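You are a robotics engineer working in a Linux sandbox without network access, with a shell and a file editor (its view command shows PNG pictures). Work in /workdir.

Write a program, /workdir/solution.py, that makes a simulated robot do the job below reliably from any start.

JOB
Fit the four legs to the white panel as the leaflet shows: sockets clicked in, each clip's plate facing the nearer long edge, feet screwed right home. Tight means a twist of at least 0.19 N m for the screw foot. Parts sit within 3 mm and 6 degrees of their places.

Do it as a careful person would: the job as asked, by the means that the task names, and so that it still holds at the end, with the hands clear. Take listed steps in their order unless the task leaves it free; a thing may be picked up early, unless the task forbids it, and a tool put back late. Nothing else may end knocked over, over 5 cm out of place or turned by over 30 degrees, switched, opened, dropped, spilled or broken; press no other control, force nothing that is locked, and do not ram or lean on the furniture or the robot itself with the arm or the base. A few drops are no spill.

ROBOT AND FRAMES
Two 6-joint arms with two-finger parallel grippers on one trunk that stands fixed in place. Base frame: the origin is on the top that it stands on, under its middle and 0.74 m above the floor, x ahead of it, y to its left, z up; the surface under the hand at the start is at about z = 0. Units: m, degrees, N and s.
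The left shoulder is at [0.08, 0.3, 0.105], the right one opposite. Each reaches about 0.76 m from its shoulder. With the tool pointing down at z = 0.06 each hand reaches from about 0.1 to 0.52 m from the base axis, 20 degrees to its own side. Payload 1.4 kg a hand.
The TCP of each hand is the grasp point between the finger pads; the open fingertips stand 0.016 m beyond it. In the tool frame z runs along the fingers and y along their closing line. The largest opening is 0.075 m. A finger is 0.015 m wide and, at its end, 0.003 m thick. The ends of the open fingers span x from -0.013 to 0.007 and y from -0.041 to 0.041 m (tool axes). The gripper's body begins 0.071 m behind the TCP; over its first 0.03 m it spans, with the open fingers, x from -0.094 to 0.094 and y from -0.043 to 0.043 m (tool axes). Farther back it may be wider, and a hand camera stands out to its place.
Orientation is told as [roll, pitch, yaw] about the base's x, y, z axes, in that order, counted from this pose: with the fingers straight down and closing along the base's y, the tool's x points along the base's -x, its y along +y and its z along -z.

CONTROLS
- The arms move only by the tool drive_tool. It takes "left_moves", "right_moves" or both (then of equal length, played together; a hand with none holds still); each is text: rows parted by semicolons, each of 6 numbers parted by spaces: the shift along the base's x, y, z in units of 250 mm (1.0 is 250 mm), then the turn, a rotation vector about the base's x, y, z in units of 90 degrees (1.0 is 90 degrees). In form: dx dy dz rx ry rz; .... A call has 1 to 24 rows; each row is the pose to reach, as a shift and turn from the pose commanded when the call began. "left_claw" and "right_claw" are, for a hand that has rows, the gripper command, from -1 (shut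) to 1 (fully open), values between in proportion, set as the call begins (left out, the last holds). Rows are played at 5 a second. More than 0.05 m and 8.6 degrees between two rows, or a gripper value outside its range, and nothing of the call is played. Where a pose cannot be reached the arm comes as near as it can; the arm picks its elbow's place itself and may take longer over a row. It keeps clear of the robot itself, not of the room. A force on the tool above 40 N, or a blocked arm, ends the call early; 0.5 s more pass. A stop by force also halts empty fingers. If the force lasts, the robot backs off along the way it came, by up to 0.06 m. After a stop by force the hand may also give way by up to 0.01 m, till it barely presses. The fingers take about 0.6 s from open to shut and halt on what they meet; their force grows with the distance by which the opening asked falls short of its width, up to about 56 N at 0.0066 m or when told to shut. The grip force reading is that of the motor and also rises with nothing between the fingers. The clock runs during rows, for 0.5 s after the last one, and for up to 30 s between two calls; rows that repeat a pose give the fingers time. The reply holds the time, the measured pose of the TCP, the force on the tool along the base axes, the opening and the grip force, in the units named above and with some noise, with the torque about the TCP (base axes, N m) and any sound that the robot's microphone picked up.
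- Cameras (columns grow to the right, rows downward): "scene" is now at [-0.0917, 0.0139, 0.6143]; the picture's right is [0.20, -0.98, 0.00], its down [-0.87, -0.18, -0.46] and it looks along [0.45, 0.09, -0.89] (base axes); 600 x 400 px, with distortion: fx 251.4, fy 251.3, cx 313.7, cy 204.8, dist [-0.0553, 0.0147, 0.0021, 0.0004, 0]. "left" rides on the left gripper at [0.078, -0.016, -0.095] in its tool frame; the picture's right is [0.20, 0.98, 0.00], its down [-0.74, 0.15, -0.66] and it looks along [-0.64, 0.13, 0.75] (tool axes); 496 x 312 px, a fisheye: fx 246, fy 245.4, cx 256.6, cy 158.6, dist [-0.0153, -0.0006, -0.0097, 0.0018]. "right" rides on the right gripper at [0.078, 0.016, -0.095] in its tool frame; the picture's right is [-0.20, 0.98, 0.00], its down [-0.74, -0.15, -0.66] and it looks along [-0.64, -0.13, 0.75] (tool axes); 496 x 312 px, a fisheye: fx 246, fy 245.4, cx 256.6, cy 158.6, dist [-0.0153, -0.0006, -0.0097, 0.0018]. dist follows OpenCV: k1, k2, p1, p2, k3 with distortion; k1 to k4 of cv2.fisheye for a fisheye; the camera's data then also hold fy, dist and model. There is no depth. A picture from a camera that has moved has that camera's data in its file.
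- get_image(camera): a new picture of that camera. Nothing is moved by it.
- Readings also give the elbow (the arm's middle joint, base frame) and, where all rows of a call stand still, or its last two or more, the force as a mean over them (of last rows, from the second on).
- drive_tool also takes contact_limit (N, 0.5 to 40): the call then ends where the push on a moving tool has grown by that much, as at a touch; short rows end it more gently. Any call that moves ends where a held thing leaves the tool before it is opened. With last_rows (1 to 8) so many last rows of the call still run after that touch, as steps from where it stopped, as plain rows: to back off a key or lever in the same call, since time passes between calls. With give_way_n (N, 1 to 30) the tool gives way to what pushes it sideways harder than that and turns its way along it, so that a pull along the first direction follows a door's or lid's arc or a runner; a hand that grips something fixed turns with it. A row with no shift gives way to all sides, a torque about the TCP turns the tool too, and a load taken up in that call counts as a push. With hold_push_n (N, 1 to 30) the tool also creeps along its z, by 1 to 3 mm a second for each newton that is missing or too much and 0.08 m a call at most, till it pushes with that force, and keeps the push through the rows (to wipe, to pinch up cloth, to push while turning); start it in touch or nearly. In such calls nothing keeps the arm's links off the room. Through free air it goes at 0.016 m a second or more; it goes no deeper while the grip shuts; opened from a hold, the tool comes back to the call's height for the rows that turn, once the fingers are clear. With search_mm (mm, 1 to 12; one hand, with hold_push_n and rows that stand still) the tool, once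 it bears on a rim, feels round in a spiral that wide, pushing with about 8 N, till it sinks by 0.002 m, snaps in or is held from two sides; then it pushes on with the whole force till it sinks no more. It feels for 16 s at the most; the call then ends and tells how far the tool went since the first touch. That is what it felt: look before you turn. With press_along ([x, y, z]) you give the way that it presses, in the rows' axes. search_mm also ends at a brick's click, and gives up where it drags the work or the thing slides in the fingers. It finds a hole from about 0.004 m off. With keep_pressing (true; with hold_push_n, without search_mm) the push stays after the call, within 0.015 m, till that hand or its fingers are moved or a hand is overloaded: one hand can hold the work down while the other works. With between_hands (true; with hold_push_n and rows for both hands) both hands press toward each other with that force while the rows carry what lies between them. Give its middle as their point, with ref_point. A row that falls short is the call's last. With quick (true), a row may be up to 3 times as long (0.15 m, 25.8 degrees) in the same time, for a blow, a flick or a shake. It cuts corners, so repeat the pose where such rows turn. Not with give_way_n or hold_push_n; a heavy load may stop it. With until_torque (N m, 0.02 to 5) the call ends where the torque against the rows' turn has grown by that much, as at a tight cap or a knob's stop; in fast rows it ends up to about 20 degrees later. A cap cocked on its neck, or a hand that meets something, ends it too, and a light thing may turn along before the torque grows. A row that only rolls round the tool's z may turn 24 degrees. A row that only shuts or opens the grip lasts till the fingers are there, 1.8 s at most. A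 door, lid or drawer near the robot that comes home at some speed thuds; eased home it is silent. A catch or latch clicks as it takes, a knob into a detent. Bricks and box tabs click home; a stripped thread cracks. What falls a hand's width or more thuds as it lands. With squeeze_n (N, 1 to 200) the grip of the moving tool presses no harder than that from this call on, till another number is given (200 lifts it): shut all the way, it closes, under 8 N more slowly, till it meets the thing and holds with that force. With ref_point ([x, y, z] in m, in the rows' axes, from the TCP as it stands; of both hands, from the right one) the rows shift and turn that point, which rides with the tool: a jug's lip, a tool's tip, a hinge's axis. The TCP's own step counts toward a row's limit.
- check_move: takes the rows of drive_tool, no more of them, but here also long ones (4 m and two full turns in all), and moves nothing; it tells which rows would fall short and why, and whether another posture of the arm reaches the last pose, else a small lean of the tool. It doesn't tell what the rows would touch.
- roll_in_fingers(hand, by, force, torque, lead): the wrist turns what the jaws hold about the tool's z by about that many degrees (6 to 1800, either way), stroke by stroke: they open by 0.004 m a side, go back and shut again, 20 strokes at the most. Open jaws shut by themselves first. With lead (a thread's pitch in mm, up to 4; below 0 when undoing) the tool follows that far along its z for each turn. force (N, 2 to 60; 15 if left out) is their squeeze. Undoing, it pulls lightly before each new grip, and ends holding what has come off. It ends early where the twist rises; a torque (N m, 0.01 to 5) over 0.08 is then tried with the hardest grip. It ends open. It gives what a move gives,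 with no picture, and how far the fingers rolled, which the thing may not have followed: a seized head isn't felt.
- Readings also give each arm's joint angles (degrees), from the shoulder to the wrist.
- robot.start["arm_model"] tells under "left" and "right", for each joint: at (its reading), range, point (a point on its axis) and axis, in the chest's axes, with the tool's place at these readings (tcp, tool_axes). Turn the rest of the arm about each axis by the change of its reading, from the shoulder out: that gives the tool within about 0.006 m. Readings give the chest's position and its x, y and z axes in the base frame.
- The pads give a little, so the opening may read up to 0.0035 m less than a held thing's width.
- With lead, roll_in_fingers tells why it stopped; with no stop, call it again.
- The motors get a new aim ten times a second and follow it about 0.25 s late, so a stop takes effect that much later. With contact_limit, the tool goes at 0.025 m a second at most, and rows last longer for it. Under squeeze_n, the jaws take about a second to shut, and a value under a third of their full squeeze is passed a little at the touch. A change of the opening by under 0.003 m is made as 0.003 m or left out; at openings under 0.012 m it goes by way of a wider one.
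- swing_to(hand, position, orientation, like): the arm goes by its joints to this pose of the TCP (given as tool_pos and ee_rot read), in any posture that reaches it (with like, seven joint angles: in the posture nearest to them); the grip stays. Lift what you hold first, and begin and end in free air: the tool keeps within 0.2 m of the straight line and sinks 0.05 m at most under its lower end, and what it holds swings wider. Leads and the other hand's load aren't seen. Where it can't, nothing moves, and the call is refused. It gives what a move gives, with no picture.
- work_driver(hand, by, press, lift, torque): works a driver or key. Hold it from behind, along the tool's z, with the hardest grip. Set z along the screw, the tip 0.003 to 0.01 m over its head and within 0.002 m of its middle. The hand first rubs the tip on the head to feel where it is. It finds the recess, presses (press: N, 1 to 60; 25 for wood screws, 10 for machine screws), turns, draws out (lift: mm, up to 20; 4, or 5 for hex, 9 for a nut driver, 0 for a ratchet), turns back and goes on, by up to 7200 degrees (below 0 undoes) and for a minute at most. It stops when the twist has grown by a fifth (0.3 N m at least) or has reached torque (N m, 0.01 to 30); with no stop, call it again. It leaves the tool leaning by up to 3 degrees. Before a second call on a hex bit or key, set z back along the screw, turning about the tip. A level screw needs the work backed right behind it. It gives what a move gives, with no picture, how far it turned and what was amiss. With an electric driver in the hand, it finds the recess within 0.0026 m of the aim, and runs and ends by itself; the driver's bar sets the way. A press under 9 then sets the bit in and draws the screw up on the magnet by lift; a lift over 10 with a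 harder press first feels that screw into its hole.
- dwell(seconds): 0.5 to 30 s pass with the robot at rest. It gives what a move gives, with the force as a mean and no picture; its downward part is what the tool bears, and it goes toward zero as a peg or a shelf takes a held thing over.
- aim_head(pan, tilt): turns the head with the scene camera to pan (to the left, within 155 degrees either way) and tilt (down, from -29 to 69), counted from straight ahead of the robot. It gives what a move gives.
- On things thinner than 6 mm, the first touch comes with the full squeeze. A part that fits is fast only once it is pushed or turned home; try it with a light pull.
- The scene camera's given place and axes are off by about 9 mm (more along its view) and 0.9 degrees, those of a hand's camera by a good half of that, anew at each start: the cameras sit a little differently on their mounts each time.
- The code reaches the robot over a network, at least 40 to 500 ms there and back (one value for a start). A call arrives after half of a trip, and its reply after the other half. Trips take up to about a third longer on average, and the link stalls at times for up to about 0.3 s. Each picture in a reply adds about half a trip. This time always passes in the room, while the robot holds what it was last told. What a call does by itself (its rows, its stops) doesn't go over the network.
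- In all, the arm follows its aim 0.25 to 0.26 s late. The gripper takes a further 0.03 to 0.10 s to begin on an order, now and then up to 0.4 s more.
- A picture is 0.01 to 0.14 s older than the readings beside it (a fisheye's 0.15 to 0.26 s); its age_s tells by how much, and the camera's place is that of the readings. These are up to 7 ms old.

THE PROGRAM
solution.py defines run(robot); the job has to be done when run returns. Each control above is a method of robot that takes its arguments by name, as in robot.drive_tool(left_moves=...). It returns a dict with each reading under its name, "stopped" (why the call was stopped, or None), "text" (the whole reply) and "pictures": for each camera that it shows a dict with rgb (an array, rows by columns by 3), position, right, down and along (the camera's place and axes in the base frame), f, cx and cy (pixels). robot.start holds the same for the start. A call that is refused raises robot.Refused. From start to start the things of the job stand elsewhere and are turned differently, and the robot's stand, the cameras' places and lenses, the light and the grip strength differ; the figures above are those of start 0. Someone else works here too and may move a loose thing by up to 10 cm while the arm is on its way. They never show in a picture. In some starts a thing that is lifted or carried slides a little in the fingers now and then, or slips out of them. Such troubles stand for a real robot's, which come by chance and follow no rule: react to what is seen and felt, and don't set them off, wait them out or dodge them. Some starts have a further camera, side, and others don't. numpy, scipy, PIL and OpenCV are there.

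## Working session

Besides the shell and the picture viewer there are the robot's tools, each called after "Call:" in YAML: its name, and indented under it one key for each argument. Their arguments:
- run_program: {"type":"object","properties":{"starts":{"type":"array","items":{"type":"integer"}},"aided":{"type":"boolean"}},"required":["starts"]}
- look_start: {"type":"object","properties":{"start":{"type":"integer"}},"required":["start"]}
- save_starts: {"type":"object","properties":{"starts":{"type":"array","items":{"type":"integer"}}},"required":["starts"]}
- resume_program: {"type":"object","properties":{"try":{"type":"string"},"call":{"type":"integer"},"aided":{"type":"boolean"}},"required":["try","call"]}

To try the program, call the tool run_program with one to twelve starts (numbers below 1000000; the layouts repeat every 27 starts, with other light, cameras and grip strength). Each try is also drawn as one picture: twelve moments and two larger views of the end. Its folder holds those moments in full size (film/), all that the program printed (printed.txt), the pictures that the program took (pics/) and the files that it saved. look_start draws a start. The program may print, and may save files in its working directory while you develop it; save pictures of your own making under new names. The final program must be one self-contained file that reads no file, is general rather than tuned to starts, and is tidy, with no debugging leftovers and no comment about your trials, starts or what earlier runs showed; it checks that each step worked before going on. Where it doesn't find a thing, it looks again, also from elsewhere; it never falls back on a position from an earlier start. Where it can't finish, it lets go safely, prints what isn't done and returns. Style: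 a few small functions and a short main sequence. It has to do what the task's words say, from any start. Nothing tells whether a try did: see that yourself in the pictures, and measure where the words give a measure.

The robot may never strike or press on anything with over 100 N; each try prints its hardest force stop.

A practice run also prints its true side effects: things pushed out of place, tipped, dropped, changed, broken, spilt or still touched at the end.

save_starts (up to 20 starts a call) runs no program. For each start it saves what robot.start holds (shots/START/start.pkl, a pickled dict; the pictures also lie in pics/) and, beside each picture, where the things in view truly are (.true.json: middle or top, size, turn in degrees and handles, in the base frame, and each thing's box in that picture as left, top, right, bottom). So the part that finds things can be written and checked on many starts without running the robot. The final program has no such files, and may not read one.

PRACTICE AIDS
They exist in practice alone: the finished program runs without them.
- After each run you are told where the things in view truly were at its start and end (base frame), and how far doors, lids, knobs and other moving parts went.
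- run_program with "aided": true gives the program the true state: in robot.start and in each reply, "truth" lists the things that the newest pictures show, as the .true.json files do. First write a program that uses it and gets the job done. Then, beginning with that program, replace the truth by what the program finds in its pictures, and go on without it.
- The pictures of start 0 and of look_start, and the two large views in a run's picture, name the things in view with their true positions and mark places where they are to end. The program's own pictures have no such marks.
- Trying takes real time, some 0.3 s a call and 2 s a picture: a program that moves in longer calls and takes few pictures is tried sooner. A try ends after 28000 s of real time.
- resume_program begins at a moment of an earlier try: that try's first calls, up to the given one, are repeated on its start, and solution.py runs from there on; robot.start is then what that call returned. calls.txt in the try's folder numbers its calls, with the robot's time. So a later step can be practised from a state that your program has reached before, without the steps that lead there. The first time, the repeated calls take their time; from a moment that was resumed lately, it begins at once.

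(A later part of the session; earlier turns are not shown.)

```bash
cd /workdir; ls runs/070_start454 | head; ls runs/070_start454/pics | wc -l; sed -n 420,900p solution.py
```

```text
calls.txt
film
film.png
pics
printed.txt
solution.py
568
    links, (x, y, _) = link_poses(arm.side, joints), SHOULDERS[arm.side]
    finger = np.array([[0, 0.002, 0.004, 0.061], [-0.009, 0.006, -0.058, 0.077], [-0.074, 0.006, -0.063, 0.078]])
    finger[:, 1] += width / 2
    hand = np.vstack([finger, finger * [1, -1, 1, 1], [0.087, -0.018 * arm.sign, -0.112, 0.069],
                      [-0.045, 0, -0.188, 0.089], [-0.031, 0, -0.067, 0.103]])
    points = apply(links[-1], hand[:, :3])
    upper_arm = np.moveaxis(apply(links[1], [[0, 0, -0.264], [-0.036, 0, 0]])[..., None, :], -3, 0)
    stand, pole = np.array([[[x, y - 0.072, 0.035], [x, y + 0.072, 0.035]], [[0.02, 0, 0], [-0.17, 0, 0.5]]])
    nearest = np.inf
    for (start, end), slack in (upper_arm, 0), (stand, 0.006), (pole, 0):
        part = (((points - start) * (end - start)).sum(-1) / norm(end - start) ** 2).clip(0, 1)
        nearest = np.minimum(nearest, norm(points - start - part[..., None] * (end - start)) + slack)
    wrist_out = place(inv(links[0]) @ links[3])[..., 0] - 0.01  # over the shoulder's axis the arm would spin round
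    return np.minimum((nearest - hand[:, 3]).min(-1), wrist_out)


def clearance(arm, joints, blocks, width=OPEN, load=None):
    """How far the arm, and the balls of its load, stay from the obstacles."""
    links = arm.links(joints)
    fingers = np.vstack([finger_balls(width)] + ([] if load is None else [load]))
    return np.min([self_gap(arm, joints, width), ball_gaps(links[-1], fingers, blocks + STANDS),
                   ball_gaps(links[-1], body_balls(arm.side), blocks + STANDS + [RACKS])]
                  + [ball_gaps(links[k], link, blocks + STANDS[:1]) for k, link in ARM_BALLS.items()], 0)


def plan_way(arm, goal, blocks, load=None):
    """Joint angles that lead to the goal through free air. From both ends, random ways grow toward postures with the
    hand raised and drawn in, until two of them can be joined."""
    ends, random = np.array([arm.joints, goal]), np.random.default_rng(0)
    room, tips = clearance(arm, ends, blocks, arm.width, load), place(tool_at(arm.side, ends))

    def free(starts, stops):
        steps = np.linspace(starts, stops, 17)
        wanted = (room - 0.002 + 0.2 * norm(place(tool_at(arm.side, steps))[..., None, :] - tips)).min(-1)
        return (clearance(arm, steps, blocks, arm.width, load) >= wanted.clip(None, 0.025)).all(0)

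    def grown(ways):
        ways = ways[random.integers(len(ways), size=200)]
        last = ways[:, -1]
        drawn_in = random.normal(last * [1, 0, 0, 0, 0, 1] + [0, -38, 115, 50, 0, 0], [30, 18, 25, 35, 22, 60])
        stops = last + (np.clip(drawn_in, *(JOINT_RANGE + [[4], [-4]])) - last) * random.random((200, 1)) ** 2
        longer, good = np.concatenate([ways, stops[:, None]], 1), free(last, stops)
        return longer[np.resize(good.nonzero()[0], 200)] if good.any() else np.concatenate([ways, last[:, None]], 1)

    out, back = ends[:, None, None]
    for depth in range(8):
        ways = np.concatenate([out, back[:, ::-1]], 1)
        ways = ways[np.argsort((abs(np.diff(ways, axis=1)) @ [2, 2, 2, 1, 1, 0.5]).sum(1))]
        for group in np.array_split(ways, len(ways) // 25 + 1):
            joined = free(group[:, depth], group[:, depth + 1])
            if joined.any():
                return group[joined.argmax(), 1:]
        out, back = grown(out), grown(back)
    raise Failed('no free way for the %s arm' % arm.side)


# ---------------------------------------------------------------- the panel, and calibration on it

PANEL_TOP, PANEL_HALF = 0.018, (0.12, 0.15)
HOLES = np.array([[0.07, -0.1, 0], [0.07, 0.1, 0], [-0.07, -0.1, 0], [-0.07, 0.1, 0]])
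HOLE_RADIUS = 0.0073
CELL = 0.004
MAP = lattice(np.arange(-0.12, 0.72, CELL), np.arange(-0.68, 0.96, CELL)).reshape(210, -1, 2)


def map_points(z):
    return np.dstack([MAP, np.full(MAP.shape[:2], z)]).reshape(-1, 3)


def from_above(view, z):
    """The view's colours on a level map at height z, and the cells that it shows."""
    pixels = view.project(map_points(z)).reshape(MAP.shape).astype(np.float32)
    return cv2.remap(view.rgb, pixels, None, cv2.INTER_LINEAR), view.shows(pixels)


def head_view(robot, pan, tilt):
    robot.aim_head(pan=pan, tilt=tilt)
    picture = robot.get_image(camera='scene')['pictures']['scene']
    return View(picture, given_pose(picture))


def find_panel(view):
    """The rough pose of the white oblong with wood around it, or None."""
    rgb, seen = from_above(view, PANEL_TOP)
    blue = rgb[..., BLUE] / (rgb[..., RED] + 1)
    wood = np.median(blue[seen & (MAP[..., 0] > 0) & (MAP[..., 0] < 0.45) & (abs(MAP[..., 1]) < 0.5)])
    white = np.float32(seen & (blue > 1.35 * wood) & (rgb[..., RED] > 0.6 * np.median(rgb[seen][:, RED])))
    cells = np.c_[lattice(*[np.arange(-50, 51) * CELL] * 2), np.zeros(101 ** 2)]
    fits = []
    for yaw in range(-20, 21, 2):
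        beyond = (abs(apply(turn(z=-yaw), cells)[:, :2]) - PANEL_HALF).max(1).reshape(101, 101)
        inside, around = (beyond < 0) & (beyond > -0.03), (beyond > 0) & (beyond < 0.025)
        score = cv2.filter2D(white, -1, inside / inside.sum() - around / around.sum(), borderType=cv2.BORDER_CONSTANT)
        fits.append((score.max(), yaw, *MAP.reshape(-1, 2)[score.argmax()]))
    score, yaw, x, y = max(fits)
    return shift(x, y, PANEL_TOP) @ turn(z=yaw) if score > 0.5 else None


def panel_outline(panel, eye):
    """Points on the holes' rims and the panel's edges, with the ways to the white side and along them."""
    rim = circle(1, count=16)
    points, inwards = [hole + HOLE_RADIUS * rim for hole in HOLES], [rim] * 4
    for axis, sign in (0, 1), (0, -1), (1, 1), (1, -1):
        out, along = sign * np.eye(3)[axis], np.eye(3)[1 - axis]
        steps = np.linspace(0.03, PANEL_HALF[1 - axis] - 0.01, 10)
        if axis == 1 or (place(inv(panel) @ eye) - PANEL_HALF[axis] * out) @ out < 0:  # the long sides are white too
            points.append(PANEL_HALF[axis] * out + np.r_[steps, -steps][:, None] * along)
            inwards.append(np.tile(-out, (20, 1)))
    return np.vstack(points), np.vstack(inwards), np.cross(np.vstack(inwards), [0, 0, 1])


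def panel_edges(view, panel, reach):
    """Measures the panel's outline: points in its frame, the pixels where they show and the normals there."""
    points, inwards, along = panel_outline(panel, view.pose)
    rotation = panel[:3, :3].T
    found, normals, rise = view.edges(apply(panel, points), inwards @ rotation, along @ rotation, reach, BLUE)
    return points[rise > 8], found[rise > 8], normals[rise > 8]


def panel_holes(view, panel, reach):
    """As panel_edges, for the holes' middles alone, which can be told from much farther off."""
    blue = view.rgb[..., BLUE]
    around = cv2.morphologyEx(blue, cv2.MORPH_CLOSE, cv2.getStructuringElement(cv2.MORPH_ELLIPSE, (29, 29)))
    *_, stats, middles = cv2.connectedComponentsWithStats(np.uint8(blue < 0.72 * around))
    spots = [np.full(2, -999.)]
    for k, (_, _, width, height, area) in enumerate(stats):
        if 12 < area < 600 and area > 0.55 * width * height:
            ring = sample(blue, middles[k] + circle(max(width, height) / 2 + 4)[:, :2])
            if ring.std() < 0.08 * ring.mean() and ring.mean() > np.percentile(blue, 60):
                spots.append(middles[k])
    spots, expected = np.array(spots), view.project(apply(panel, HOLES))
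    slides = (spots[:, None] - expected).reshape(-1, 2)
    misses = norm(expected[:, None] + slides[:, None, None] - spots)
    best = np.argmin(misses.min(2).clip(0, 15).sum(1) + 10 * (norm(slides) / reach) ** 2)
    met = misses[best].min(1) < 15
    met &= met.sum() >= 3
    found = spots[misses[best].argmin(1)[met]]
    return np.repeat(HOLES[met], 2, 0), np.repeat(found, 2, 0), np.tile(np.eye(2), (met.sum(), 1))


def fingertips(arm, views):
    """The tips of the open fingers in the tool's frame, and their pixels: what stays dark in all views."""
    tips = np.array([[0.005, side * (OPEN / 2 + 0.0014), 0.015] for side in (-1, 1)])
    still, pixels = np.percentile([view.rgb[..., RED] for view in views], 70, axis=0).astype(np.float32), []
    for corner in np.int32(views[0].project(tips, arm.given_mount)) - [45, 30]:
        patch = cv2.resize(still[corner[1]:corner[1] + 80, corner[0]:corner[0] + 90], None, fx=4, fy=4)
        labels = ndimage.label(patch < (np.percentile(patch[-20:], 10) + np.percentile(patch[:160], 60)) / 2)[0]
        rows, columns = np.nonzero(labels == np.bincount(labels[-1])[1:].argmax() + 1)
        pixels.append(corner + np.array([columns[rows < rows.min() + 8].mean(), rows.min() - 0.5]) / 4 - 0.375)
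    return tips, np.array(pixels)


def calibration_postures(arm, panel, blocks, lens, random, count=9):
    """Postures, as unlike as may be, from which the hand's camera sees all four holes."""
    bearing = np.degrees(np.arctan2(*(place(panel) - SHOULDERS[arm.side])[1::-1]))
    joints = random.uniform([bearing - 60, -35, 30, 30, -40, -105], [bearing + 60, 50, 130, 84, 40, 105], (40000, 6))
    joints = joints[gravity_load(joints)[:, 1] > 1]  # with less load, the shoulder falls through its play
    cameras = tool_at(arm.side, joints) @ arm.given_mount
    pixels = lens.project(apply(panel, HOLES), cameras)
    roomy = ndimage.distance_transform_edt(lens.free) > 12
    good = sample(np.uint8(roomy), pixels).all(1) & (place(cameras)[:, 2] < 0.3)
    good &= norm(place(cameras) - place(panel)) < 0.42
    joints = joints[good]
    joints = joints[clearance(arm, joints, blocks) > 0.03]
    if len(joints) < count:
        raise Failed('the %s hand has no view of the panel' % arm.side)
    chosen = [np.argmin(norm(joints - arm.joints))]
    while len(chosen) < count:
        chosen.append(norm((joints[:, None] - joints[chosen]) / joints.std(0)).min(1).argmax())
    return sorted(joints[chosen], key=lambda q: q[5])


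def calibrate(views, rough):
    """Fits each arm's joint offsets, sag and camera mount to its views of the panel; gives the panel's pose,
    or None where the views do not agree."""
    tips = {arm: fingertips(arm, views[arm]) for arm in views}

    def adopt(x):
        for arm, own in zip(views, x[3:].reshape(-1, 20)):
            arm.offsets = own[:6] * [1.5, 0.7, 1, 2, 2, 3.5]
            arm.sag = np.r_[0, [0.03, 0.09, 0.15] + own[6:9] * [0.03, 0.06, 0.12], 0, 0]
            arm.mount = arm.given_mount @ shift(*own[9:12] * 0.004) @ turn(*own[12:15] * 0.5)
            stand = shift(*SHOULDERS[arm.side])
            arm.base = stand @ shift(*own[15:18] * 0.003) @ turn(*own[18:] * 0.5 - [0, 0.5]) @ inv(stand)
            for view, tool in zip(views[arm], arm.true_tool(np.array([view.joints for view in views[arm]]))):
                view.pose = tool @ arm.mount
        return shift(*x[:2] * 0.01) @ rough @ turn(z=x[2] * 2)

    def residuals(x):
        panel = adopt(x)
        misses = [((view.project(apply(panel, points)) - found) * normals).sum(1) / noise
                  for view, points, found, normals in marks]
        for arm, (points, found) in tips.items():
            misses += [(views[arm][0].project(points, arm.mount) - found).ravel() / 2] * 40
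        return np.concatenate(misses)

    x = np.zeros(3 + 20 * len(views))
    for measure, reach, noise in (panel_holes, 40, 8), (panel_holes, 15, 2), (panel_edges, 4, 1), (panel_edges, 2, 1):
        panel = adopt(x)
        marks = [(view, *measure(view, panel, reach)) for arm in views for view in views[arm]]
        x = solve(residuals, x)
    misses = abs(residuals(x))
    agreed = np.median(misses) < 1 and len(misses) > 50 * len(marks)
    panel = adopt(x * agreed)
    return panel if agreed else None


# ---------------------------------------------------------------- the parts and their outlines

# A part's frame has its origin in the middle of its lower end and z along its axis; a clip's plate faces +x.
# Its profile is made of convex pieces, each a list of (radius, z).
PROFILES = {'socket': [[(0.007, 0), (0.007, 0.012)], [(0.0268, 0.0125), (0.0268, 0.016)],
                       [(0.0196, 0.016), (0.0196, 0.04)]],
            'tube': [[(0.0158, 0), (0.0158, 0.095)]],
            'clip': [[(0.0205, 0), (0.0205, 0.018)]],
            'foot': [[(0.0105, 0), (0.0105, 0.024)], [(0.0256, 0.024), (0.0256, 0.0355), (0.023, 0.038)]]}
HEIGHT = {'panel': 0, 'socket': 0.04, 'tube': 0.095, 'clip': 0.018, 'foot': 0.038}
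TIPPED = {'socket': 33, 'tube': 90, 'foot': 58}  # how far a part leans once it has tipped over
LEAST_SCORE = {'socket': 0.32, 'tube': 0.32, 'clip': 0.4, 'foot': 0.32}  # the share of its outline that has to show
MOUTH = {'socket': 0.017, 'tube': 0.0122}
CLIP = np.vstack([circle(0.0166, 0, 15, 0, 161), circle(0.0205, 0, 14, 150, 12),  # half of its cross section
                  [[0.0205, 0.006, 0], [0.026, 0.006, 0], [0.026, 0.022, 0], [0.03, 0.022, 0]]])


def sides(corners, spacing=0.004):
    """Points along a line of corners, and its direction at each."""
    steps = np.diff(corners, axis=0)
    counts = np.maximum(1, np.round(norm(steps) / spacing)).astype(int)
    side = np.repeat(np.arange(len(steps)), counts)
    parts = (np.cumsum(counts)[side] - np.arange(len(side)) - 0.5) / counts[side]
    return np.array([corners[side] + parts[:, None] * steps[side], (steps / norm(steps)[:, None])[side]])


def silhouette(kind, eye):
    """The outline of a round part as seen from a point in its frame."""
    sight = ([0, 0, HEIGHT[kind] / 2] - eye) / norm([0, 0, HEIGHT[kind] / 2] - eye)
    across = np.linalg.svd([sight])[2][1:].T

    def flat(points):
        return np.float32((points - eye) @ across / ((points - eye) @ sight)[:, None])

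    pieces = [np.vstack([circle(radius, z, 40) for radius, z in piece]) for piece in PROFILES[kind]]
    hulls = [piece[cv2.convexHull(flat(piece), returnPoints=False).ravel()] for piece in pieces]
    outline = []
    for hull in hulls:
        points, along = sides(np.vstack([hull, hull[:1]]))
        outwards = np.cross(along, points - eye)
        outwards *= np.sign(((points - hull.mean(0)) * outwards).sum(1))[:, None] / norm(outwards)[:, None]
        others = [flat(other) for other in hulls if other is not hull]
        bare = [all(cv2.pointPolygonTest(other, spot, False) < 0 for other in others) for spot in flat(points).tolist()]
        outline.append(np.array([points, outwards, along])[:, bare])
    return np.concatenate(outline, 1)


def clip_outline(eye, top_only):
    """The edges of a clip that show from a point in its frame."""
    section, top = np.vstack([CLIP, CLIP[::-1] * [1, -1, 1]]), [0, 0, HEIGHT['clip']]
    points, along = sides(section + top)
    if top_only:
        return points, np.cross(along, [0, 0, 1]), along
    uprights = [corner + [[0, 0, 0], top] for side in (-1, 1) for corner in CLIP[[14, 15, -2, -1]] * [1, side, 1]]
    lines = [section + top, section + [0, 0, 0.0005]] + uprights
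    points, along = np.concatenate([sides(line, 0.003) for line in lines], 1)
    solid = cv2.erode(cv2.fillPoly(np.zeros((400, 400), np.uint8), [np.int32(section[:, :2] / 0.0002 + 200)], 1), None)
    rays = np.linspace(points, points + (eye - points) * (top[2] - points[:, 2:]) / (eye[2] - points[:, 2:]), 25)
    hidden = sample(solid, rays / 0.0002 + 200).any(0)
    return np.array([points, np.cross(along, points - eye), along])[:, ~hidden]


def outline(kind, eye, over_wood):
    """Points where a part shows an edge, the ways to its brighter side, and the ways along it."""
    top = HEIGHT[kind]
    if kind == 'panel':
        return panel_outline(np.eye(4), shift(*eye))
    if kind == 'clip':
        return clip_outline(eye, over_wood)
    edges = silhouette(kind, eye)
    if kind == 'foot' or eye[2] < top + 0.03:
        return edges
    rim = circle(1, 0, 24)
    mouth = np.array([MOUTH[kind] * rim + [0, 0, top], rim, np.cross(rim, [0, 0, 1])])
    if kind == 'tube':  # its top is a bright ring
        ring = np.array([0.0153 * rim + [0, 0, top], -rim, np.cross(rim, [0, 0, 1])])
        edges = np.concatenate([edges[:, edges[0, :, 2] < top - 0.002], ring[:, rim @ eye > 0.03]], 1)
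    return np.concatenate([edges, mouth], 1)


def outline_in(view, kind, pose):
    points, outwards, along = outline(kind, place(inv(pose) @ view.pose), kind not in view.mingled)
    return points, outwards @ pose[:3, :3].T, along @ pose[:3, :3].T


def channel_of(view, kind):
    """Wood is less blue than the panel or a clip, and redder than the rest; against other things any change will do."""
    return None if kind in view.mingled else BLUE if kind in ('panel', 'clip') else RED


def contrast(views, kind, pose, slides, blur=2.5):
    """How well the views show the part's outline at the pose, for each of some slides of it."""
    total, count = 0, 0
    for view in views:
        points, outwards, _ = outline_in(view, kind, pose)
        points = apply(pose, points)
        pixels = view.project(points)
        normals = view.project(points + 1e-4 * outwards) - pixels
        normals *= blur / (norm(normals)[:, None] + 1e-12)
        pixels = view.project(points + slides[:, None])
        rise, level = view.rise(pixels - normals, pixels + normals, channel_of(view, kind))
        seen = view.shows(pixels + normals) & view.shows(pixels - normals)
        total = total + (np.clip(rise / (level + 10) / (0.35 if kind == 'clip' else 0.6), -1, 1) * seen).sum(1)
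        count = count + 0.7 * seen.sum(1) + 0.3 * len(points)
    return total / count


def refine(views, kind, pose, freedom, reaches=(6, 3, 2)):
    """Fits the part's outline to the edges in the views; freedom holds the expected shifts and turns."""
    middle = shift(z=HEIGHT[kind] / 2)
    free = np.nonzero(freedom)[0]

    def moved(x):
        change = np.zeros(6)
        change[free] = x[:len(free)] * np.array(freedom)[free]
        return shift(*change[:3]) @ pose @ middle @ turn(*change[3:]) @ inv(middle)

    def residuals(x):
        now, slips = moved(x), np.r_[x[len(free):], 0, 0].reshape(-1, 2) * 0.7
        return np.concatenate([((view.project(apply(now, points)) + slip - found) * normals).sum(1)
                               for slip, (view, points, found, normals) in zip(slips, marks)]) / (0.35 * reach)

    x = np.zeros(len(free) + 2 * len(views) - 2)  # all views but the last may be a little off
    for reach in reaches:
        marks, now, count = [], moved(x), 0
        for view in views:
            points, outwards, along = outline_in(view, kind, now)
            found, normals, rise = view.edges(apply(now, points), outwards, along, reach + (view is not views[-1]),
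                                              channel_of(view, kind))
            marks.append((view, points[rise > 4], found[rise > 4], normals[rise > 4]))
            count += 0.7 * view.shows(found).sum() + 0.3 * len(points)
        x = solve(residuals, x, 3)
    return moved(x), (1 / (1 + residuals(x) ** 2)).sum() / count


def best(fits):
    return max(fits, key=lambda fit: fit[1])


def loose_turns(kind, pose):
    """How far a loose part may be turned from a guess."""
    if kind == 'socket' or pose[2, 2] < 0.99:
        return [8, 8, 0]
    return {'tube': [1, 1, 0], 'clip': [3, 3, 8], 'foot': [3, 3, 0]}[kind]


def find_part(views, kind, near, reach=0.02):
    """The pose of a part that lies near a point, and how much of its outline the views bear out."""
    steps = np.arange(-reach, reach + 1e-6, 0.0025 if kind == 'clip' else 0.004)
    slides = lattice(steps, steps, [0] if kind == 'clip' else [-0.008, 0, 0.008])
    if kind == 'clip':
        turns = turn(z=np.arange(0, 360, 12))
    else:
        turns = turn(*np.vstack([np.zeros(3), circle(TIPPED[kind], count=TIPPED[kind] // 4)]).T)
        if kind == 'tube':  # its height tells whether it stands or lies
            turns = turns[:1] if near[2] > 0.035 else turns[1:]
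    guesses = []
    for turned in turns:
        pose = shift(*near) @ turned @ shift(z=-HEIGHT[kind] / 2)
        scores = contrast(views, kind, pose, slides)
        guesses.append((scores.max(), shift(*slides[scores.argmax()]) @ pose))
    guesses.sort(key=lambda guess: -guess[0])
    return best(refine(views, kind, pose, [0.005] * 3 + loose_turns(kind, pose), (5, 4, 3, 2))
                for _, pose in guesses[:3])


# ---------------------------------------------------------------- choosing a grasp

GRIP_WIDTH = {'socket': 0.039, 'tube': 0.032, 'clip': 0.041, 'foot': 0.051}
TIP_HEIGHT = {'socket': 0.023, 'tube': 0.075, 'clip': 0.006, 'foot': 0.028}  # of the fingertips on the part
LEANS = np.arange(-45, 66, 5)
SPINS = np.arange(0, 360, 10)
LIFT = 0.045
BACK = 0.05
BEHIND_POLE = -105  # the left arm's swing from which the camera's pole is in its way
NO_FORCE, DOWN = np.array([[0, 0, 0], [0, 0, -1]])


class Part:
    def __init__(self, kind, pose, origin=None):
        self.kind, self.pose, self.origin = kind, pose, origin

    @property
    def middle(self):
        return place(self.pose @ shift(z=HEIGHT[self.kind] / 2))

    def blocks(self):
        if self.kind == 'clip':
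            x, y, top = place(self.pose @ shift(0.028, 0, 0.018))
            return [block(x, y, top, 0.002, 0.022, yaw=yaw_of(self.pose)),
                    block(*place(self.pose @ shift(z=0.018)), radius=0.021)]
        lean = np.hypot(*self.pose[:2, 2])
        return [block(*place(self.pose @ shift(z=z)) + [0, 0, lean * radius], radius=radius)
                for (_, low), (radius, high), *_ in PROFILES[self.kind]
                for z in np.arange(high, low, -0.02 / (lean + 0.01))]

    def balls(self):
        ends = apply(self.pose, [[0, 0, min(0.016, HEIGHT[self.kind] / 2)], [0, 0, HEIGHT[self.kind] - 0.012]])
        return balls(*ends, {'clip': 0.034, 'tube': 0.018}.get(self.kind, 0.028), 5)

    def hide_in(self, view, lowest=0):
        for piece in PROFILES[self.kind]:
            view.hide(apply(self.pose, np.vstack([circle(radius, max(z, lowest)) for radius, z in piece])))
        if self.kind == 'clip':
            view.hide(apply(self.pose, box([0.026, 0.03], [-0.022, 0.022], [0, 0.018])))


def grasps(kind):
    """Poses of the tool in a part's frame, by lean and by spin about its axis."""
    leans, spins = LEANS[:, None], SPINS[None]
    deeper = np.where(kind == 'tube', 0.01, 0.) + 0 * leans
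    on_axis = shift(-0.002 + 0.004 * (leans < 0), 0, deeper - 0.015)
    return turn(z=spins) @ shift(z=TIP_HEIGHT[kind] + deeper) @ turn(y=-leans) @ FINGERS_DOWN @ on_axis


def opening(kind):
    return min(GRIP_WIDTH[kind] + 0.018, OPEN)


def backed(tool, by):
    return tool @ shift(z=-by)


def risks(arm, tools, blocks, width, force=NO_FORCE, slack=0):
    """How awkward it is to pass through each list of tool poses, and push at the first; inf where it cannot be done.
    Slack takes so many degrees and millimetres off the margins."""
    joints = arm.readings_for(np.stack(tools))
    able = joint_room(joints).min(0) > 3 - slack
    risk = np.full(able.shape, np.inf)
    if able.any():
        joints = joints[:, able]
        pressing = joints[0] + arm.lead(joints[0], place(tools[0][able]), force)
        room = np.minimum(joint_room(joints).min(0), joint_room(pressing) + 2)
        free = np.minimum(clearance(arm, joints, blocks, width).min(0), self_gap(arm, pressing, width - 0.018))
        awkward = (joints[0, :, 4] / 50) ** 2 + (joints[0, :, 5] / 100) ** 2 + (np.ptp(joints, axis=0).max(1) / 40) ** 4
        awkward += 2 * (gravity_load(joints[0])[:, 1] < 0.5) + (norm(pressing - joints[0]) / 20) ** 2
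        awkward += ((strain(pressing - joints[0]) - 1).clip(0) / 0.13) ** 2
        awkward += 8 * np.exp(-free / 0.004) + 4 * np.exp(-room / 5) + 3 * (arm.sign * joints[0, :, 0] < BEHIND_POLE)
        risk[able] = np.where((free > -0.001 * (1 + slack)) & (room > 3 - slack), awkward, np.inf)
    return risk


def grasp_risks(arm, kind, pose, blocks, lift=LIFT, back=BACK, force=NO_FORCE):
    """The risk of each grasp of a part at a pose, with the ways straight up and straight back from there."""
    tools = pose @ grasps(kind)
    aside = abs((SPINS + 90) % 180 - 90) * (kind == 'clip')  # the fingers must miss both a clip's plate and its gap
    risk = np.full(tools.shape[:2], np.inf)
    tools = tools[:, aside <= 20]
    way = [tools, shift(z=lift / 2) @ tools, shift(z=lift) @ tools] + [backed(tools, back / k) for k in (1, 2) if back]
    risk[:, aside <= 20] = risks(arm, way, blocks, opening(kind), force)
    lowest = apply(pose @ grasps(kind), finger_balls(opening(kind))[:, :3])[..., 2].min(-1)
    dip = min(RACK_TOP, place(pose @ shift(z=TIP_HEIGHT[kind]))[2]) - lowest  # a low finger may meet a rack
    return risk + (aside / 25) ** 2 + ((LEANS[:, None] - 15) / 35) ** 2 + (dip.clip(0) / 0.006) ** 2


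def paired(kind, pick, put):
    """The risks of picking a part up and putting it down; a round part may be put down at any spin."""
    return pick + (put if kind == 'clip' else put.min(1, keepdims=True))


# ---------------------------------------------------------------- surveying the table

TABLE = (MAP[..., 0] > -0.08) & (MAP[..., 0] < 0.56) & (MAP[..., 1] > -0.56) & (MAP[..., 1] < 0.86)


def colours(view, z):
    """Maps of the cells at height z that the view shows as wood, as black, as grey and as white."""
    rgb, seen = from_above(view, z)
    blue, red = (rgb[..., BLUE] + 4) / (rgb[..., RED] + 4), rgb[..., RED]
    blue = blue / np.percentile(blue[seen & TABLE], 25)
    red = red / np.median(red[seen & TABLE & (blue < 1.15)])
    black = red < 0.42 + 0.6 * np.clip(blue - 1, 0, 0.3)
    wood = ~black & (blue < 1.25)
    grey = ~black & (blue > 1.55) & (red < 1.1)
```

View /workdir/runs/070_start454/film.png

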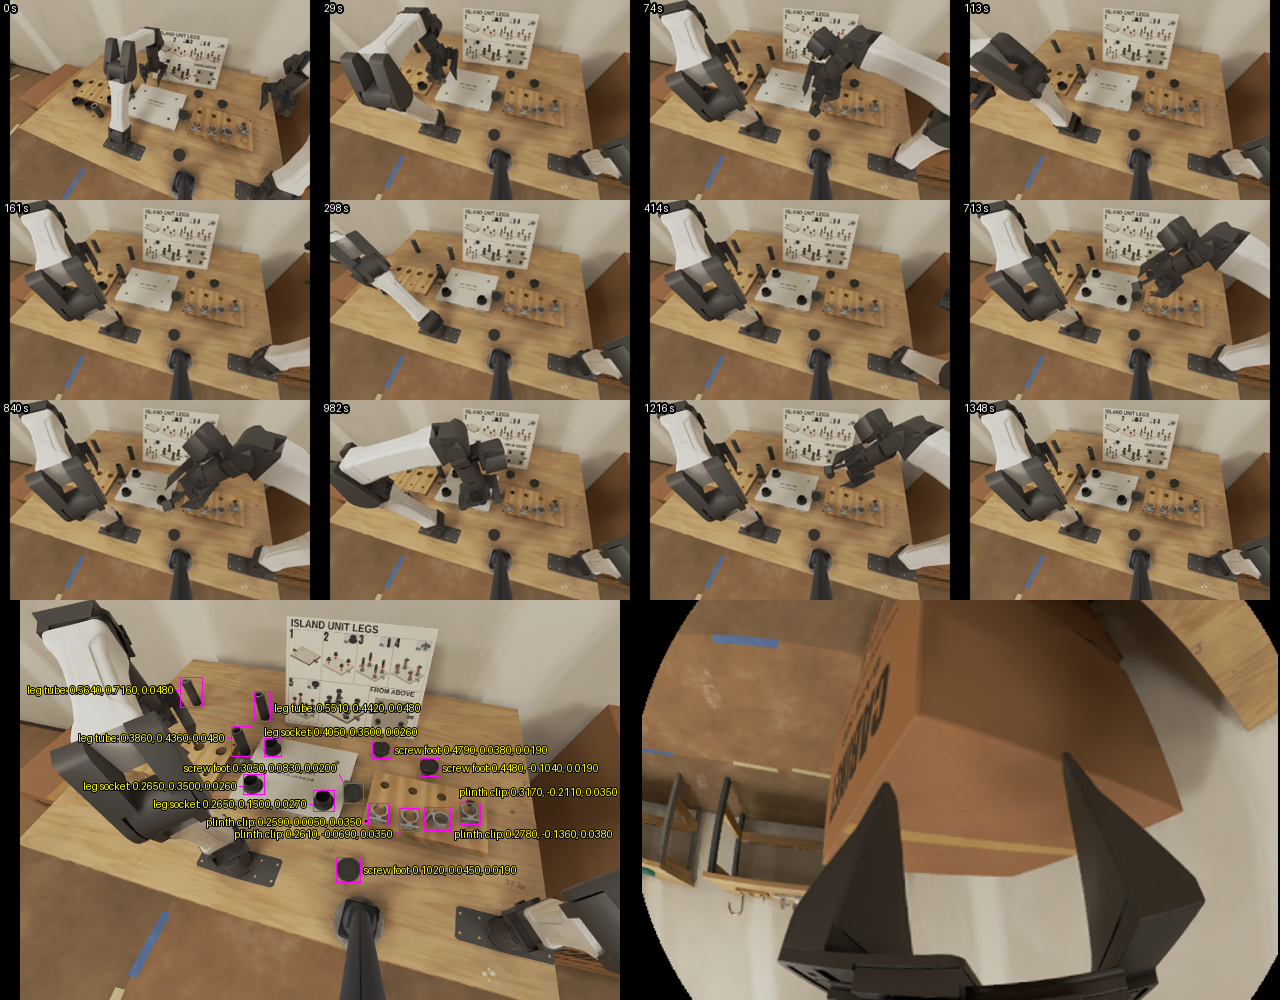

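```bash
cd /workdir; sed -n 900,1330p solution.py
```

```text
    grey = ~black & (blue > 1.55) & (red < 1.1)
    return np.float32([wood, black, grey, ~wood & ~black & ~grey]) * seen


def oblong(half, middle=(0, 0), yaw=0):
    """How far the cells of a filter lie outside an oblong."""
    cells = np.c_[lattice(*[np.arange(-65, 66) * CELL] * 2), np.zeros(131 ** 2)]
    return (abs(apply(turn(z=-yaw), cells)[:, :2] - middle) - half).max(1).reshape(131, 131)


def find_leaflet(views, panel):
    """The leaning leaflet as obstacles, found by its lower edge."""
    wood, *others = sum(colours(view, 0) for view in views)
    paper = (sum(others) - wood) / (sum(others) + wood + 1)
    paper[gaps(map_points(0.01), panel_blocks(panel)).reshape(paper.shape) < 0] = 0
    fits = []
    for yaw in range(-30, 31, 2):
        beyond = oblong((0.02, 0.21), (0.02, 0), yaw)
        inside, around = beyond < 0, (beyond > 0) & (oblong((0.03, 0.25), (0, 0), yaw) < 0)
        score = cv2.filter2D(paper, -1, inside / inside.sum() - around / around.sum(), borderType=cv2.BORDER_CONSTANT)
        score[MAP[..., 0] < panel[0, 3] + PANEL_HALF[0]] = 0
        fits.append((score.max(), yaw, *MAP.reshape(-1, 2)[score.argmax()]))
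    score, yaw, x, y = max(fits)
    if score < 0.5:
        raise Failed('the leaflet is not to be seen')
    return [block(*place(shift(x, y) @ turn(z=yaw) @ shift(0.15 + z / 2))[:2], z + 0.055, 0.155, 0.215, yaw=yaw)
            for z in np.arange(0, 0.25, 0.055)]


def panel_blocks(panel):
    yaw = yaw_of(panel)
    clamps = apply(panel, [[0, side * (PANEL_HALF[1] + 0.014), 0] for side in (-1, 1)])
    return [block(*place(panel), *PANEL_HALF, yaw=yaw)] + [block(x, y, *size, yaw=yaw) for x, y, _ in clamps
                                                           for size in ((0.024, 0.013, 0.026), (0.031, 0.008, 0.008))]


def peaks(share, least, open_cells):
    """The places where a map has its highest values."""
    share = share * open_cells
    tops = (share == ndimage.maximum_filter(share, 13)) & (share > least)
    return MAP[tops][np.argsort(-share[tops])]


def best_views(views, point):
    """The three views that show most of a point's surroundings from nearest."""
    def worth(view):
        return view.shows(view.project(circle(0.025) + point)).mean() ** 2 / norm(place(view.pose) - point)

    return sorted(views, key=worth)[-3:]


def likely_parts(views, fixed):
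    """Parts fitted to the black and the grey patches that lie clear of the fixed things, each with its score."""
    open_cells = TABLE & (gaps(map_points(0.01), fixed + STANDS).reshape(TABLE.shape) > 0.008)
    wood, black, grey, white = sum(colours(view, 0.035) for view in views)
    sites = [(kind, [*spot, z]) for kind, z in (('tube', 0.048), ('tube', 0.02), ('socket', 0.028), ('foot', 0.02))
             for spot in peaks(cv2.GaussianBlur(black / (black + 2 * wood + white + 0.5), (0, 0), 2), 0.4, open_cells)]
    for z in 0.01, 0.01 + RACK_TOP:
        wood, black, grey, white = sum(colours(view, z + 0.003) for view in views)
        sites += [('clip', [*spot, z]) for spot in
                  peaks(cv2.GaussianBlur(grey / (grey + black + wood + white + 0.5), (0, 0), 4), 0.1, open_cells)]
    fits = [(kind, *find_part(best_views(views, middle), kind, middle, 0.02 if kind == 'clip' else 0.012))
            for kind, middle in sites]
    return [(Part(kind, pose), score) for kind, pose, score in fits if score > LEAST_SCORE[kind]]


def loose_parts(views, fixed, wanted):
    """Shares the wanted kinds out among the things that the views show, since some kinds look much alike."""
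    things = {}
    for part, score in sorted(likely_parts(views, fixed), key=lambda fit: -fit[1]):
        spot = [*part.middle[:2], 0.015]
        thing = next((other for other in things if gaps(spot, other.blocks()) < 0.01), part)
        things.setdefault(thing, {}).setdefault(part.kind, (part, score))
    fits = [[thing.get(kind, (None, 0)) for kind in wanted] for thing in things.values()]
    scores = np.reshape([score for row in fits for _, score in row], (len(fits), len(wanted)))
    return [fits[row][column][0] for row, column in zip(*linear_sum_assignment(-scores)) if scores[row, column]]


# ---------------------------------------------------------------- what is known of the table

UNSEEN = [block(0.3, 0.1, 0.1, 1, 1), block(0.8, 0.1, 0.28, 0.33, 0.45)]  # room for things not yet looked at
NEAR_LOOK, FAR_LOOK, PARKED = np.array([[0, -20, 100, 84, 0, 90], [0, 0, 85, 70, 0, -90], [50, -20, 100, 80, 0, 0]])
SWEEPS = {'left': (range(-85, 141, 25), range(100, -51, -25)), 'right': (range(-70, 81, 25), range(50, -51, -25))}


def mirrored(arm, joints):
    """A posture of the left arm, for either arm."""
    return joints * [arm.sign, 1, 1, 1, arm.sign, arm.sign]


class Bench:
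    """The arms and the things around them. While one arm works, the other is parked."""

    def __init__(self, robot):
        self.robot = robot
        self.arms = [Arm(robot, side) for side in SHOULDERS]
        self.panel, self.fixed, self.surveys = None, UNSEEN, 0
        self.loose, self.legs, self.finished = [], [{} for _ in HOLES], []
        self.vacated = {kind: [] for kind in KINDS}  # where parts stood upright before they were taken
        self.shunned = []  # the camera's places at grasps that went wrong
        self.thread_left = [THREAD for _ in HOLES]  # degrees until each foot is down; None once it is tight

    def hole(self, leg):
        """The pose of a leg's hole, with x toward the nearer long edge."""
        return self.panel @ shift(*HOLES[leg]) @ turn(z=180 * (HOLES[leg, 0] < 0))

    def parts(self, but=None):
        return [part for parts in [self.loose, *map(dict.values, self.legs)] for part in parts if part is not but]

    def lacking(self, kind):
        return [leg for leg, parts in enumerate(self.legs) if kind not in parts]

    def blocks(self, arm, but=None):
        other_arm = block(0.1, -0.38 * arm.sign, 0.6, 0.05, 0.1, 0.08)
        return self.fixed + [other_arm] + [each for part in self.parts(but) for each in part.blocks()]

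    def travel(self, arm, goal):
        load = None if arm.held is None else arm.held.balls()
        if not arm.follow(plan_way(arm, goal, self.blocks(arm) + [RACKS], load)):
            raise Failed('the %s arm was stopped on its way' % arm.side)

    def park(self, but=None):
        for arm in self.arms:
            if arm is not but and abs(arm.aim - mirrored(arm, PARKED)).max() > 1:
                self.travel(arm, mirrored(arm, PARKED))

    def views_from(self, arm, postures):
        self.park(but=arm)
        arm.grip(OPEN)
        views = []
        for joints in postures:
            self.travel(arm, joints)
            views.append(arm.look())
        return views

    def calibrate(self):
        """Finds the panel and calibrates both arms on it."""
        for arm in self.arms:
            arm.follow([arm.joints + [0, -15, 15, -10, 0, 0]])
        self.park()
        random = np.random.default_rng(1)
        for pan, tilt in (15, 58), (0, 50), (35, 62), (15, 45):
            rough = find_panel(head_view(self.robot, pan, tilt))
            if rough is not None:
                views = {}
                for arm in self.arms:
                    postures = calibration_postures(arm, rough, self.blocks(arm), arm.look(), random)
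                    views[arm] = self.views_from(arm, postures)
                self.panel = calibrate(views, rough)
            if self.panel is not None:
                return
        raise Failed('the panel is not to be found')

    def survey(self):
        """Looks over the whole table for the loose parts, each time from other places."""
        views, aside = [], self.surveys * 10 % 25
        self.surveys += 1
        for arm in self.arms:
            postures = np.array([mirrored(arm, look + [swing - aside, 0, 0, 0, 0, 0])
                                 for look, swings in zip((NEAR_LOOK, FAR_LOOK), SWEEPS[arm.side]) for swing in swings])
            views += self.views_from(arm, postures[clearance(arm, postures, self.blocks(arm)) > 0.02])
        if self.fixed is UNSEEN:
            self.fixed = panel_blocks(self.panel) + find_leaflet(views, self.panel)
        self.loose = loose_parts(views, self.fixed, [kind for kind in KINDS for _ in self.lacking(kind)])


# ---------------------------------------------------------------- choosing what to move

KINDS = ('socket', 'tube', 'clip', 'foot')
SEAT = {'socket': -0.0125, 'tube': 0.005, 'clip': 0.0275, 'foot': 0.0865}  # a part's lower end over the panel
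ENTRY = {'socket': 0.0125, 'tube': 0.0225, 'clip': 0.0725, 'foot': 0.0135}  # how far it slides to get there
CLIP_LEAD = 7  # screwing the foot home turns the clip back by about so many degrees
OVER = 0.035
PUSH = 33
RING_WIDTH = 0.008  # of the fingers, when they are to fit into a clip's ring but not through its gap
BETWEEN_ARMS = lattice([0.11, 0.13], np.arange(-0.14, 0.15, 0.02), [0])


def seat_of(bench, kind, leg):
    return bench.hole(leg) @ shift(z=SEAT[kind]) @ turn(z=CLIP_LEAD)


def seat_risks(bench, arm, kind, leg):
    force = PUSH * DOWN * (kind == 'socket')
    return grasp_risks(arm, kind, seat_of(bench, kind, leg), bench.blocks(arm), ENTRY[kind] + OVER, 0, force)


def eye_before(arm, tool):
    return place(backed(tool, BACK) @ arm.mount)


def pick_risks(bench, arm, part):
    """The risk of each grasp of a loose part. The camera should see it, and not from where a grasp went wrong."""
    blocks, eyes = bench.blocks(arm, part), eye_before(arm, part.pose @ grasps(part.kind))
    sight = gaps(np.linspace(np.broadcast_to(part.middle, eyes.shape), eyes, 8)[1:], blocks).min(0)
    risk = grasp_risks(arm, part.kind, part.pose, blocks) + 3 * np.clip(1 - sight / 0.015, 0, 1)
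    return risk + sum(4 * np.exp(-(norm(eyes - eye) / 0.05) ** 2) for eye in bench.shunned)


def room_at(places, blocks):
    """How far places on the table lie from what stands on it, up to 7 cm."""
    return gaps(places + [0, 0, 0.2], [[x, y, 1, *rest] for x, y, _, *rest in blocks]).clip(None, 0.07)


def free_spots(bench, kind):
    """Poses at which a part can be set down to be grasped anew."""
    spots, blocks = [], bench.blocks(bench.arms[0])
    for places, most in (BETWEEN_ARMS, 3), (np.reshape(bench.vacated[kind], (-1, 3)), 6):
        for spot in places[np.argsort(abs(places[:, 1]) / 10 - room_at(places, blocks))]:
            if len(spots) < most and room_at(spot, blocks) > 0.04 and all(norm(spot - other) > 0.05 for other in spots):
                spots.append(spot)
    return [shift(*spot) @ turn(z=yaw) for spot in spots for yaw in (range(0, 360, 30) if kind == 'clip' else [0])]


def next_move(bench, kind):
    """The safest way to get a part to a leg that lacks it: the arm, the part, the risks of putting it down,
    and either the leg or a spot where it has to be set down on the way. None where there is no way."""
    parts = [part for part in bench.loose if part.kind == kind]
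    picks = {(arm, part): pick_risks(bench, arm, part) for arm in bench.arms for part in parts}
    seats = [(arm, leg, seat_risks(bench, arm, kind, leg)) for arm in bench.arms for leg in bench.lacking(kind)]
    moves = [(paired(kind, picks[arm, part], put).min(), arm, part, put, leg, None)
             for arm, leg, put in seats for part in parts]
    if all(move[0] > 5 for move in moves):
        for spot in free_spots(bench, kind):
            there = {arm: grasp_risks(arm, kind, spot, bench.blocks(arm)) for arm in bench.arms}
            onward = 3 + min(paired(kind, there[arm], put).min() for arm, _, put in seats)
            moves += [(paired(kind, pick, there[arm]).min() + onward, arm, part, there[arm], None, spot)
                      for (arm, part), pick in picks.items()]
    risk, *move = min(moves, key=lambda move: move[0], default=[np.inf])
    return move if risk < np.inf else None


def best_drag(bench, clip):
    """The arm, the fingers' pose in the ring and the slide that best bring a clip to where it can be grasped."""
    in_ring = grasps('clip')[abs(LEANS - 5) <= 15].reshape(-1, 4, 4)
    tools, drags = clip.pose @ in_ring, []
    blocks = {arm: bench.blocks(arm, clip) for arm in bench.arms}
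    for slide in circle(0.04, count=12):
        room = room_at(place(clip.pose) + [slide / 2, slide], blocks[bench.arms[0]] + STANDS)
        after = min(grasp_risks(arm, 'clip', shift(*slide) @ clip.pose, blocks[arm]).min() for arm in bench.arms)
        for arm in bench.arms * int(room.min() > 0.022):
            way = [tools, backed(tools, BACK), shift(*slide) @ tools, shift(*slide + [0, 0, LIFT]) @ tools]
            risk = risks(arm, way, blocks[arm], RING_WIDTH) + min(after, 15) - room.sum() / 0.005
            drags.append((risk.min(), arm, in_ring[risk.argmin()], slide))
    risk, *drag = min(drags, key=lambda drag: drag[0], default=[np.inf])
    if risk == np.inf:
        raise Failed('a clip is out of reach')
    return drag


# ---------------------------------------------------------------- picking up and putting down

def best_grasp(bench, arm, part, put, stay):
    """The tool's pose for a grasp that also suits putting the part down; stay favours the hand's present turn."""
    tools = (part.pose @ grasps(part.kind)).reshape(-1, 4, 4)
    risk = paired(part.kind, pick_risks(bench, arm, part), put).ravel()
    risk += stay * norm(turn_between(arm.tool, tools))
    if risk.min() == np.inf:
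        raise Failed('a %s cannot be grasped' % part.kind)
    return tools[risk.argmin()]


@contextlib.contextmanager
def trying_grasp(bench, arm, tool):
    """A grasp at which something goes wrong is shunned from then on."""
    bench.shunned.append(eye_before(arm, tool))
    yield
    bench.shunned.pop()


def find_again(views, part, last_seen):
    """A part's pose in close views. It is taken to lie as surveyed unless they clearly show otherwise."""
    kind = part.kind
    pose, score = refine(views, kind, part.pose, [0.002] * 3 + loose_turns(kind, part.pose), (3, 2))
    pose, score = best([(pose, score + 0.07), find_part(views, kind, part.middle),
                        find_part(views, kind, last_seen, 0.005)])
    if score < LEAST_SCORE[kind]:
        raise Failed('a %s is no longer where it was' % kind)
    return pose


def home_in(bench, arm, part, put):
    """Nears a part in stages, finding it anew at each; gives the tool's pose for the grasp."""
    tool, surveyed, views = best_grasp(bench, arm, part, put, 0), copy.copy(part), []
    for back in BACK, 0.04, 0.03:
        with trying_grasp(bench, arm, tool):
            bench.travel(arm, arm.readings_for(backed(tool, back)))
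            views.append(arm.look())
            for other in bench.parts(but=part):
                other.hide_in(views[-1])
            part.pose = find_again(views, surveyed, part.middle)
        tool = best_grasp(bench, arm, part, put, 0.05 * len(views))
    return tool


def holds(arm, kind):
    return abs(arm.width - GRIP_WIDTH[kind]) < 0.004


def squared(pose):
    """A part's pose in the tool's frame, once the pads have brought its axis midway between them."""
    pose = turn(*np.degrees(np.cross(pose[:3, 2], pose[:3, 2] * [1, 0, 1]))) @ pose
    return shift(y=-pose[1, 3]) @ pose


def close_on(bench, arm, kind, tool):
    """Slides the open fingers round a part and shuts them. A rack that they meet is remembered."""
    if not (arm.slide_to(backed(tool, 0.03)) and arm.slide_to(tool, 0.01)):
        x, y, z = min(apply(arm.tool, finger_balls(arm.width)[:, :3]), key=lambda point: point[2])
        if abs(z - RACK_TOP) < 0.007:
            bench.fixed.append(block(x, y, RACK_TOP, radius=0.008))
        raise Failed('the fingers met something at a %s' % kind)
    arm.settle(tool, 0.001)
    arm.grip(0, 25 if kind == 'clip' else 200)
    if not holds(arm, kind):
        raise Failed('the fingers missed a %s' % kind)


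def pick(bench, arm, part, put):
    bench.park(but=arm)
    arm.grip(opening(part.kind))
    tool = home_in(bench, arm, part, put)
    with trying_grasp(bench, arm, tool):
        close_on(bench, arm, part.kind, tool)
    bench.loose.remove(part)
    if part.pose[2, 2] > np.cos(np.radians(4)):
        bench.vacated[part.kind].append(place(part.pose))
    arm.held = Part(part.kind, squared(inv(arm.tool) @ part.pose), part.pose)
    arm.slide_to(shift(z=LIFT) @ arm.tool, 0.016)
    look_at_load(arm)


def find_load(view, tool, held):
    """The pose of a held part, which may have slid or swung between the pads."""
    kind, steps = held.kind, np.linspace(-0.008, 0.008, 17)
    slides, guesses = lattice(steps, [0], steps) @ tool[:3, :3].T, []
    for swing in range(-9, 10, 3):
        pose = tool @ shift(z=0.008) @ turn(y=swing) @ shift(z=-0.008) @ held.pose
        scores = contrast([view], kind, pose, slides, 1) - 0.02 * (norm(slides) / 0.005) ** 2 - 0.01 * (swing / 5) ** 2
        guesses.append((scores.max(), shift(*slides[scores.argmax()]) @ pose))
    poses = [tool @ held.pose] + [pose for _, pose in sorted(guesses, key=lambda guess: -guess[0])[:3]]
    freedom = [0.002] * 3 + [2, 2, 2 * (kind == 'clip')]
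    kept, *moved = (refine([view], kind, pose, freedom, (2, 2, 1.5)) for pose in poses)
    return (best(moved) if best(moved)[1] > kept[1] + 0.06 else kept)[0]


def look_at_load(arm):
    """Finds how the held part sits in the fingers; gives the view with that part ruled out."""
    kind = arm.held.kind
    view = arm.look(whole=kind == 'clip')
    if not holds(arm, kind):
        raise Failed('a %s slipped from the fingers' % kind)
    view.mingled = [kind]
    pose = find_load(view, arm.tool, arm.held)
    arm.held.pose = inv(arm.tool) @ pose
    arm.hide_in(view)
    Part(kind, pose).hide_in(view)
    return view


def carry_over(bench, arm, targets, height, force=NO_FORCE):
    """Carries the held part to a height over the handiest of some poses; gives that pose, spun as suits the arm."""
    kind = arm.held.kind
    poses = np.concatenate([target @ turn(z=SPINS[:1] if kind == 'clip' else SPINS) for target in targets])
    tools = poses @ inv(arm.held.pose)
    risk = risks(arm, [tools, shift(z=height) @ tools], bench.blocks(arm), opening(kind), force, slack=2)
    goal = arm.readings_for(shift(z=height) @ tools[risk.argmin()])
    if risk.min() == np.inf:
        raise Failed('a %s cannot be put down as it is held' % kind)
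    bench.travel(arm, goal)
    return poses[risk.argmin()]


def let_go(arm, lift):
    """Opens the fingers and lifts the hand; gives the part as it was left."""
    arm.push(0)
    part = Part(arm.held.kind, arm.tool @ arm.held.pose)
    arm.grip(opening(part.kind))
    arm.held, tool = None, arm.tool
    arm.slide_to(shift(z=0.012) @ tool, 0.007)
    arm.slide_to(shift(z=lift) @ tool, 0.02)
    return part


def set_down(bench, arm, spots):
    spot = carry_over(bench, arm, spots, LIFT)
    look_at_load(arm)
    tool = spot @ inv(arm.held.pose)
    if arm.slide_to(shift(z=0.008) @ tool):
        arm.slide_to(shift(z=-0.004) @ tool, 0.003)
    if place(arm.tool)[2] - place(tool)[2] > 0.012:
        bench.fixed.append(block(*place(spot)[:2], RACK_TOP, radius=0.008))
        raise Failed('a %s cannot be set down' % arm.held.kind)
    bench.loose.append(let_go(arm, LIFT))


def drag_free(bench, clip):
    """Draws a clip that lies too near something away from it, with the fingertips in its ring."""
    arm, in_ring, slide = best_drag(bench, clip)
    bench.park(but=arm)
    arm.grip(RING_WIDTH)
    bench.travel(arm, arm.readings_for(backed(clip.pose @ in_ring, BACK)))
    tool = find_again([arm.look()], clip, clip.middle) @ in_ring
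    if arm.slide_to(backed(tool, 0.03)) and arm.slide_to(tool, 0.006) and not arm.slide_to(shift(*slide) @ tool, 0.008):
        bench.fixed.append(block(*(place(arm.tool) + slide)[:2], RACK_TOP, radius=0.008))
    arm.slide_to(shift(*-slide / 8 + [0, 0, LIFT]) @ arm.tool)


# ---------------------------------------------------------------- fitting a part

UNDER = {'tube': 'socket', 'clip': 'tube', 'foot': 'tube'}
CAPTURE = {'socket': 0.0012, 'tube': 0.0013, 'clip': 0.0007, 'foot': 0.0016}  # how far off a part still goes in
SPOTS = lattice(*[np.linspace(-0.009, 0.009, 61)] * 2, [0])


def find_fitted(views, parts, kind, freedom, moves=(np.eye(4),)):
    """Refines the pose of one of a leg's parts from some moves of it, with the parts that hide it ruled out."""
    views = [copy.copy(view) for view in views]
    for view in views:
        view.free, view.mingled = view.free.copy(), ['clip']
        for other in parts.values():
            if other.kind != kind and (other.kind, kind) not in (('socket', 'clip'), ('tube', 'foot')):
                other.hide_in(view, 0.025 * (kind == 'clip' and other.kind == 'tube'))
    return best(refine(views, kind, parts[kind].pose @ move, freedom) for move in moves)


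def mouth_shift(bench, view, kind, leg):
    """How far from its expected place the view shows what the part goes into."""
    if kind == 'socket':
        expected, mouth = bench.panel, HOLES[leg]
        pose, score = refine([view], 'panel', expected, [0.002] * 3 + [0.4] * 3)
```

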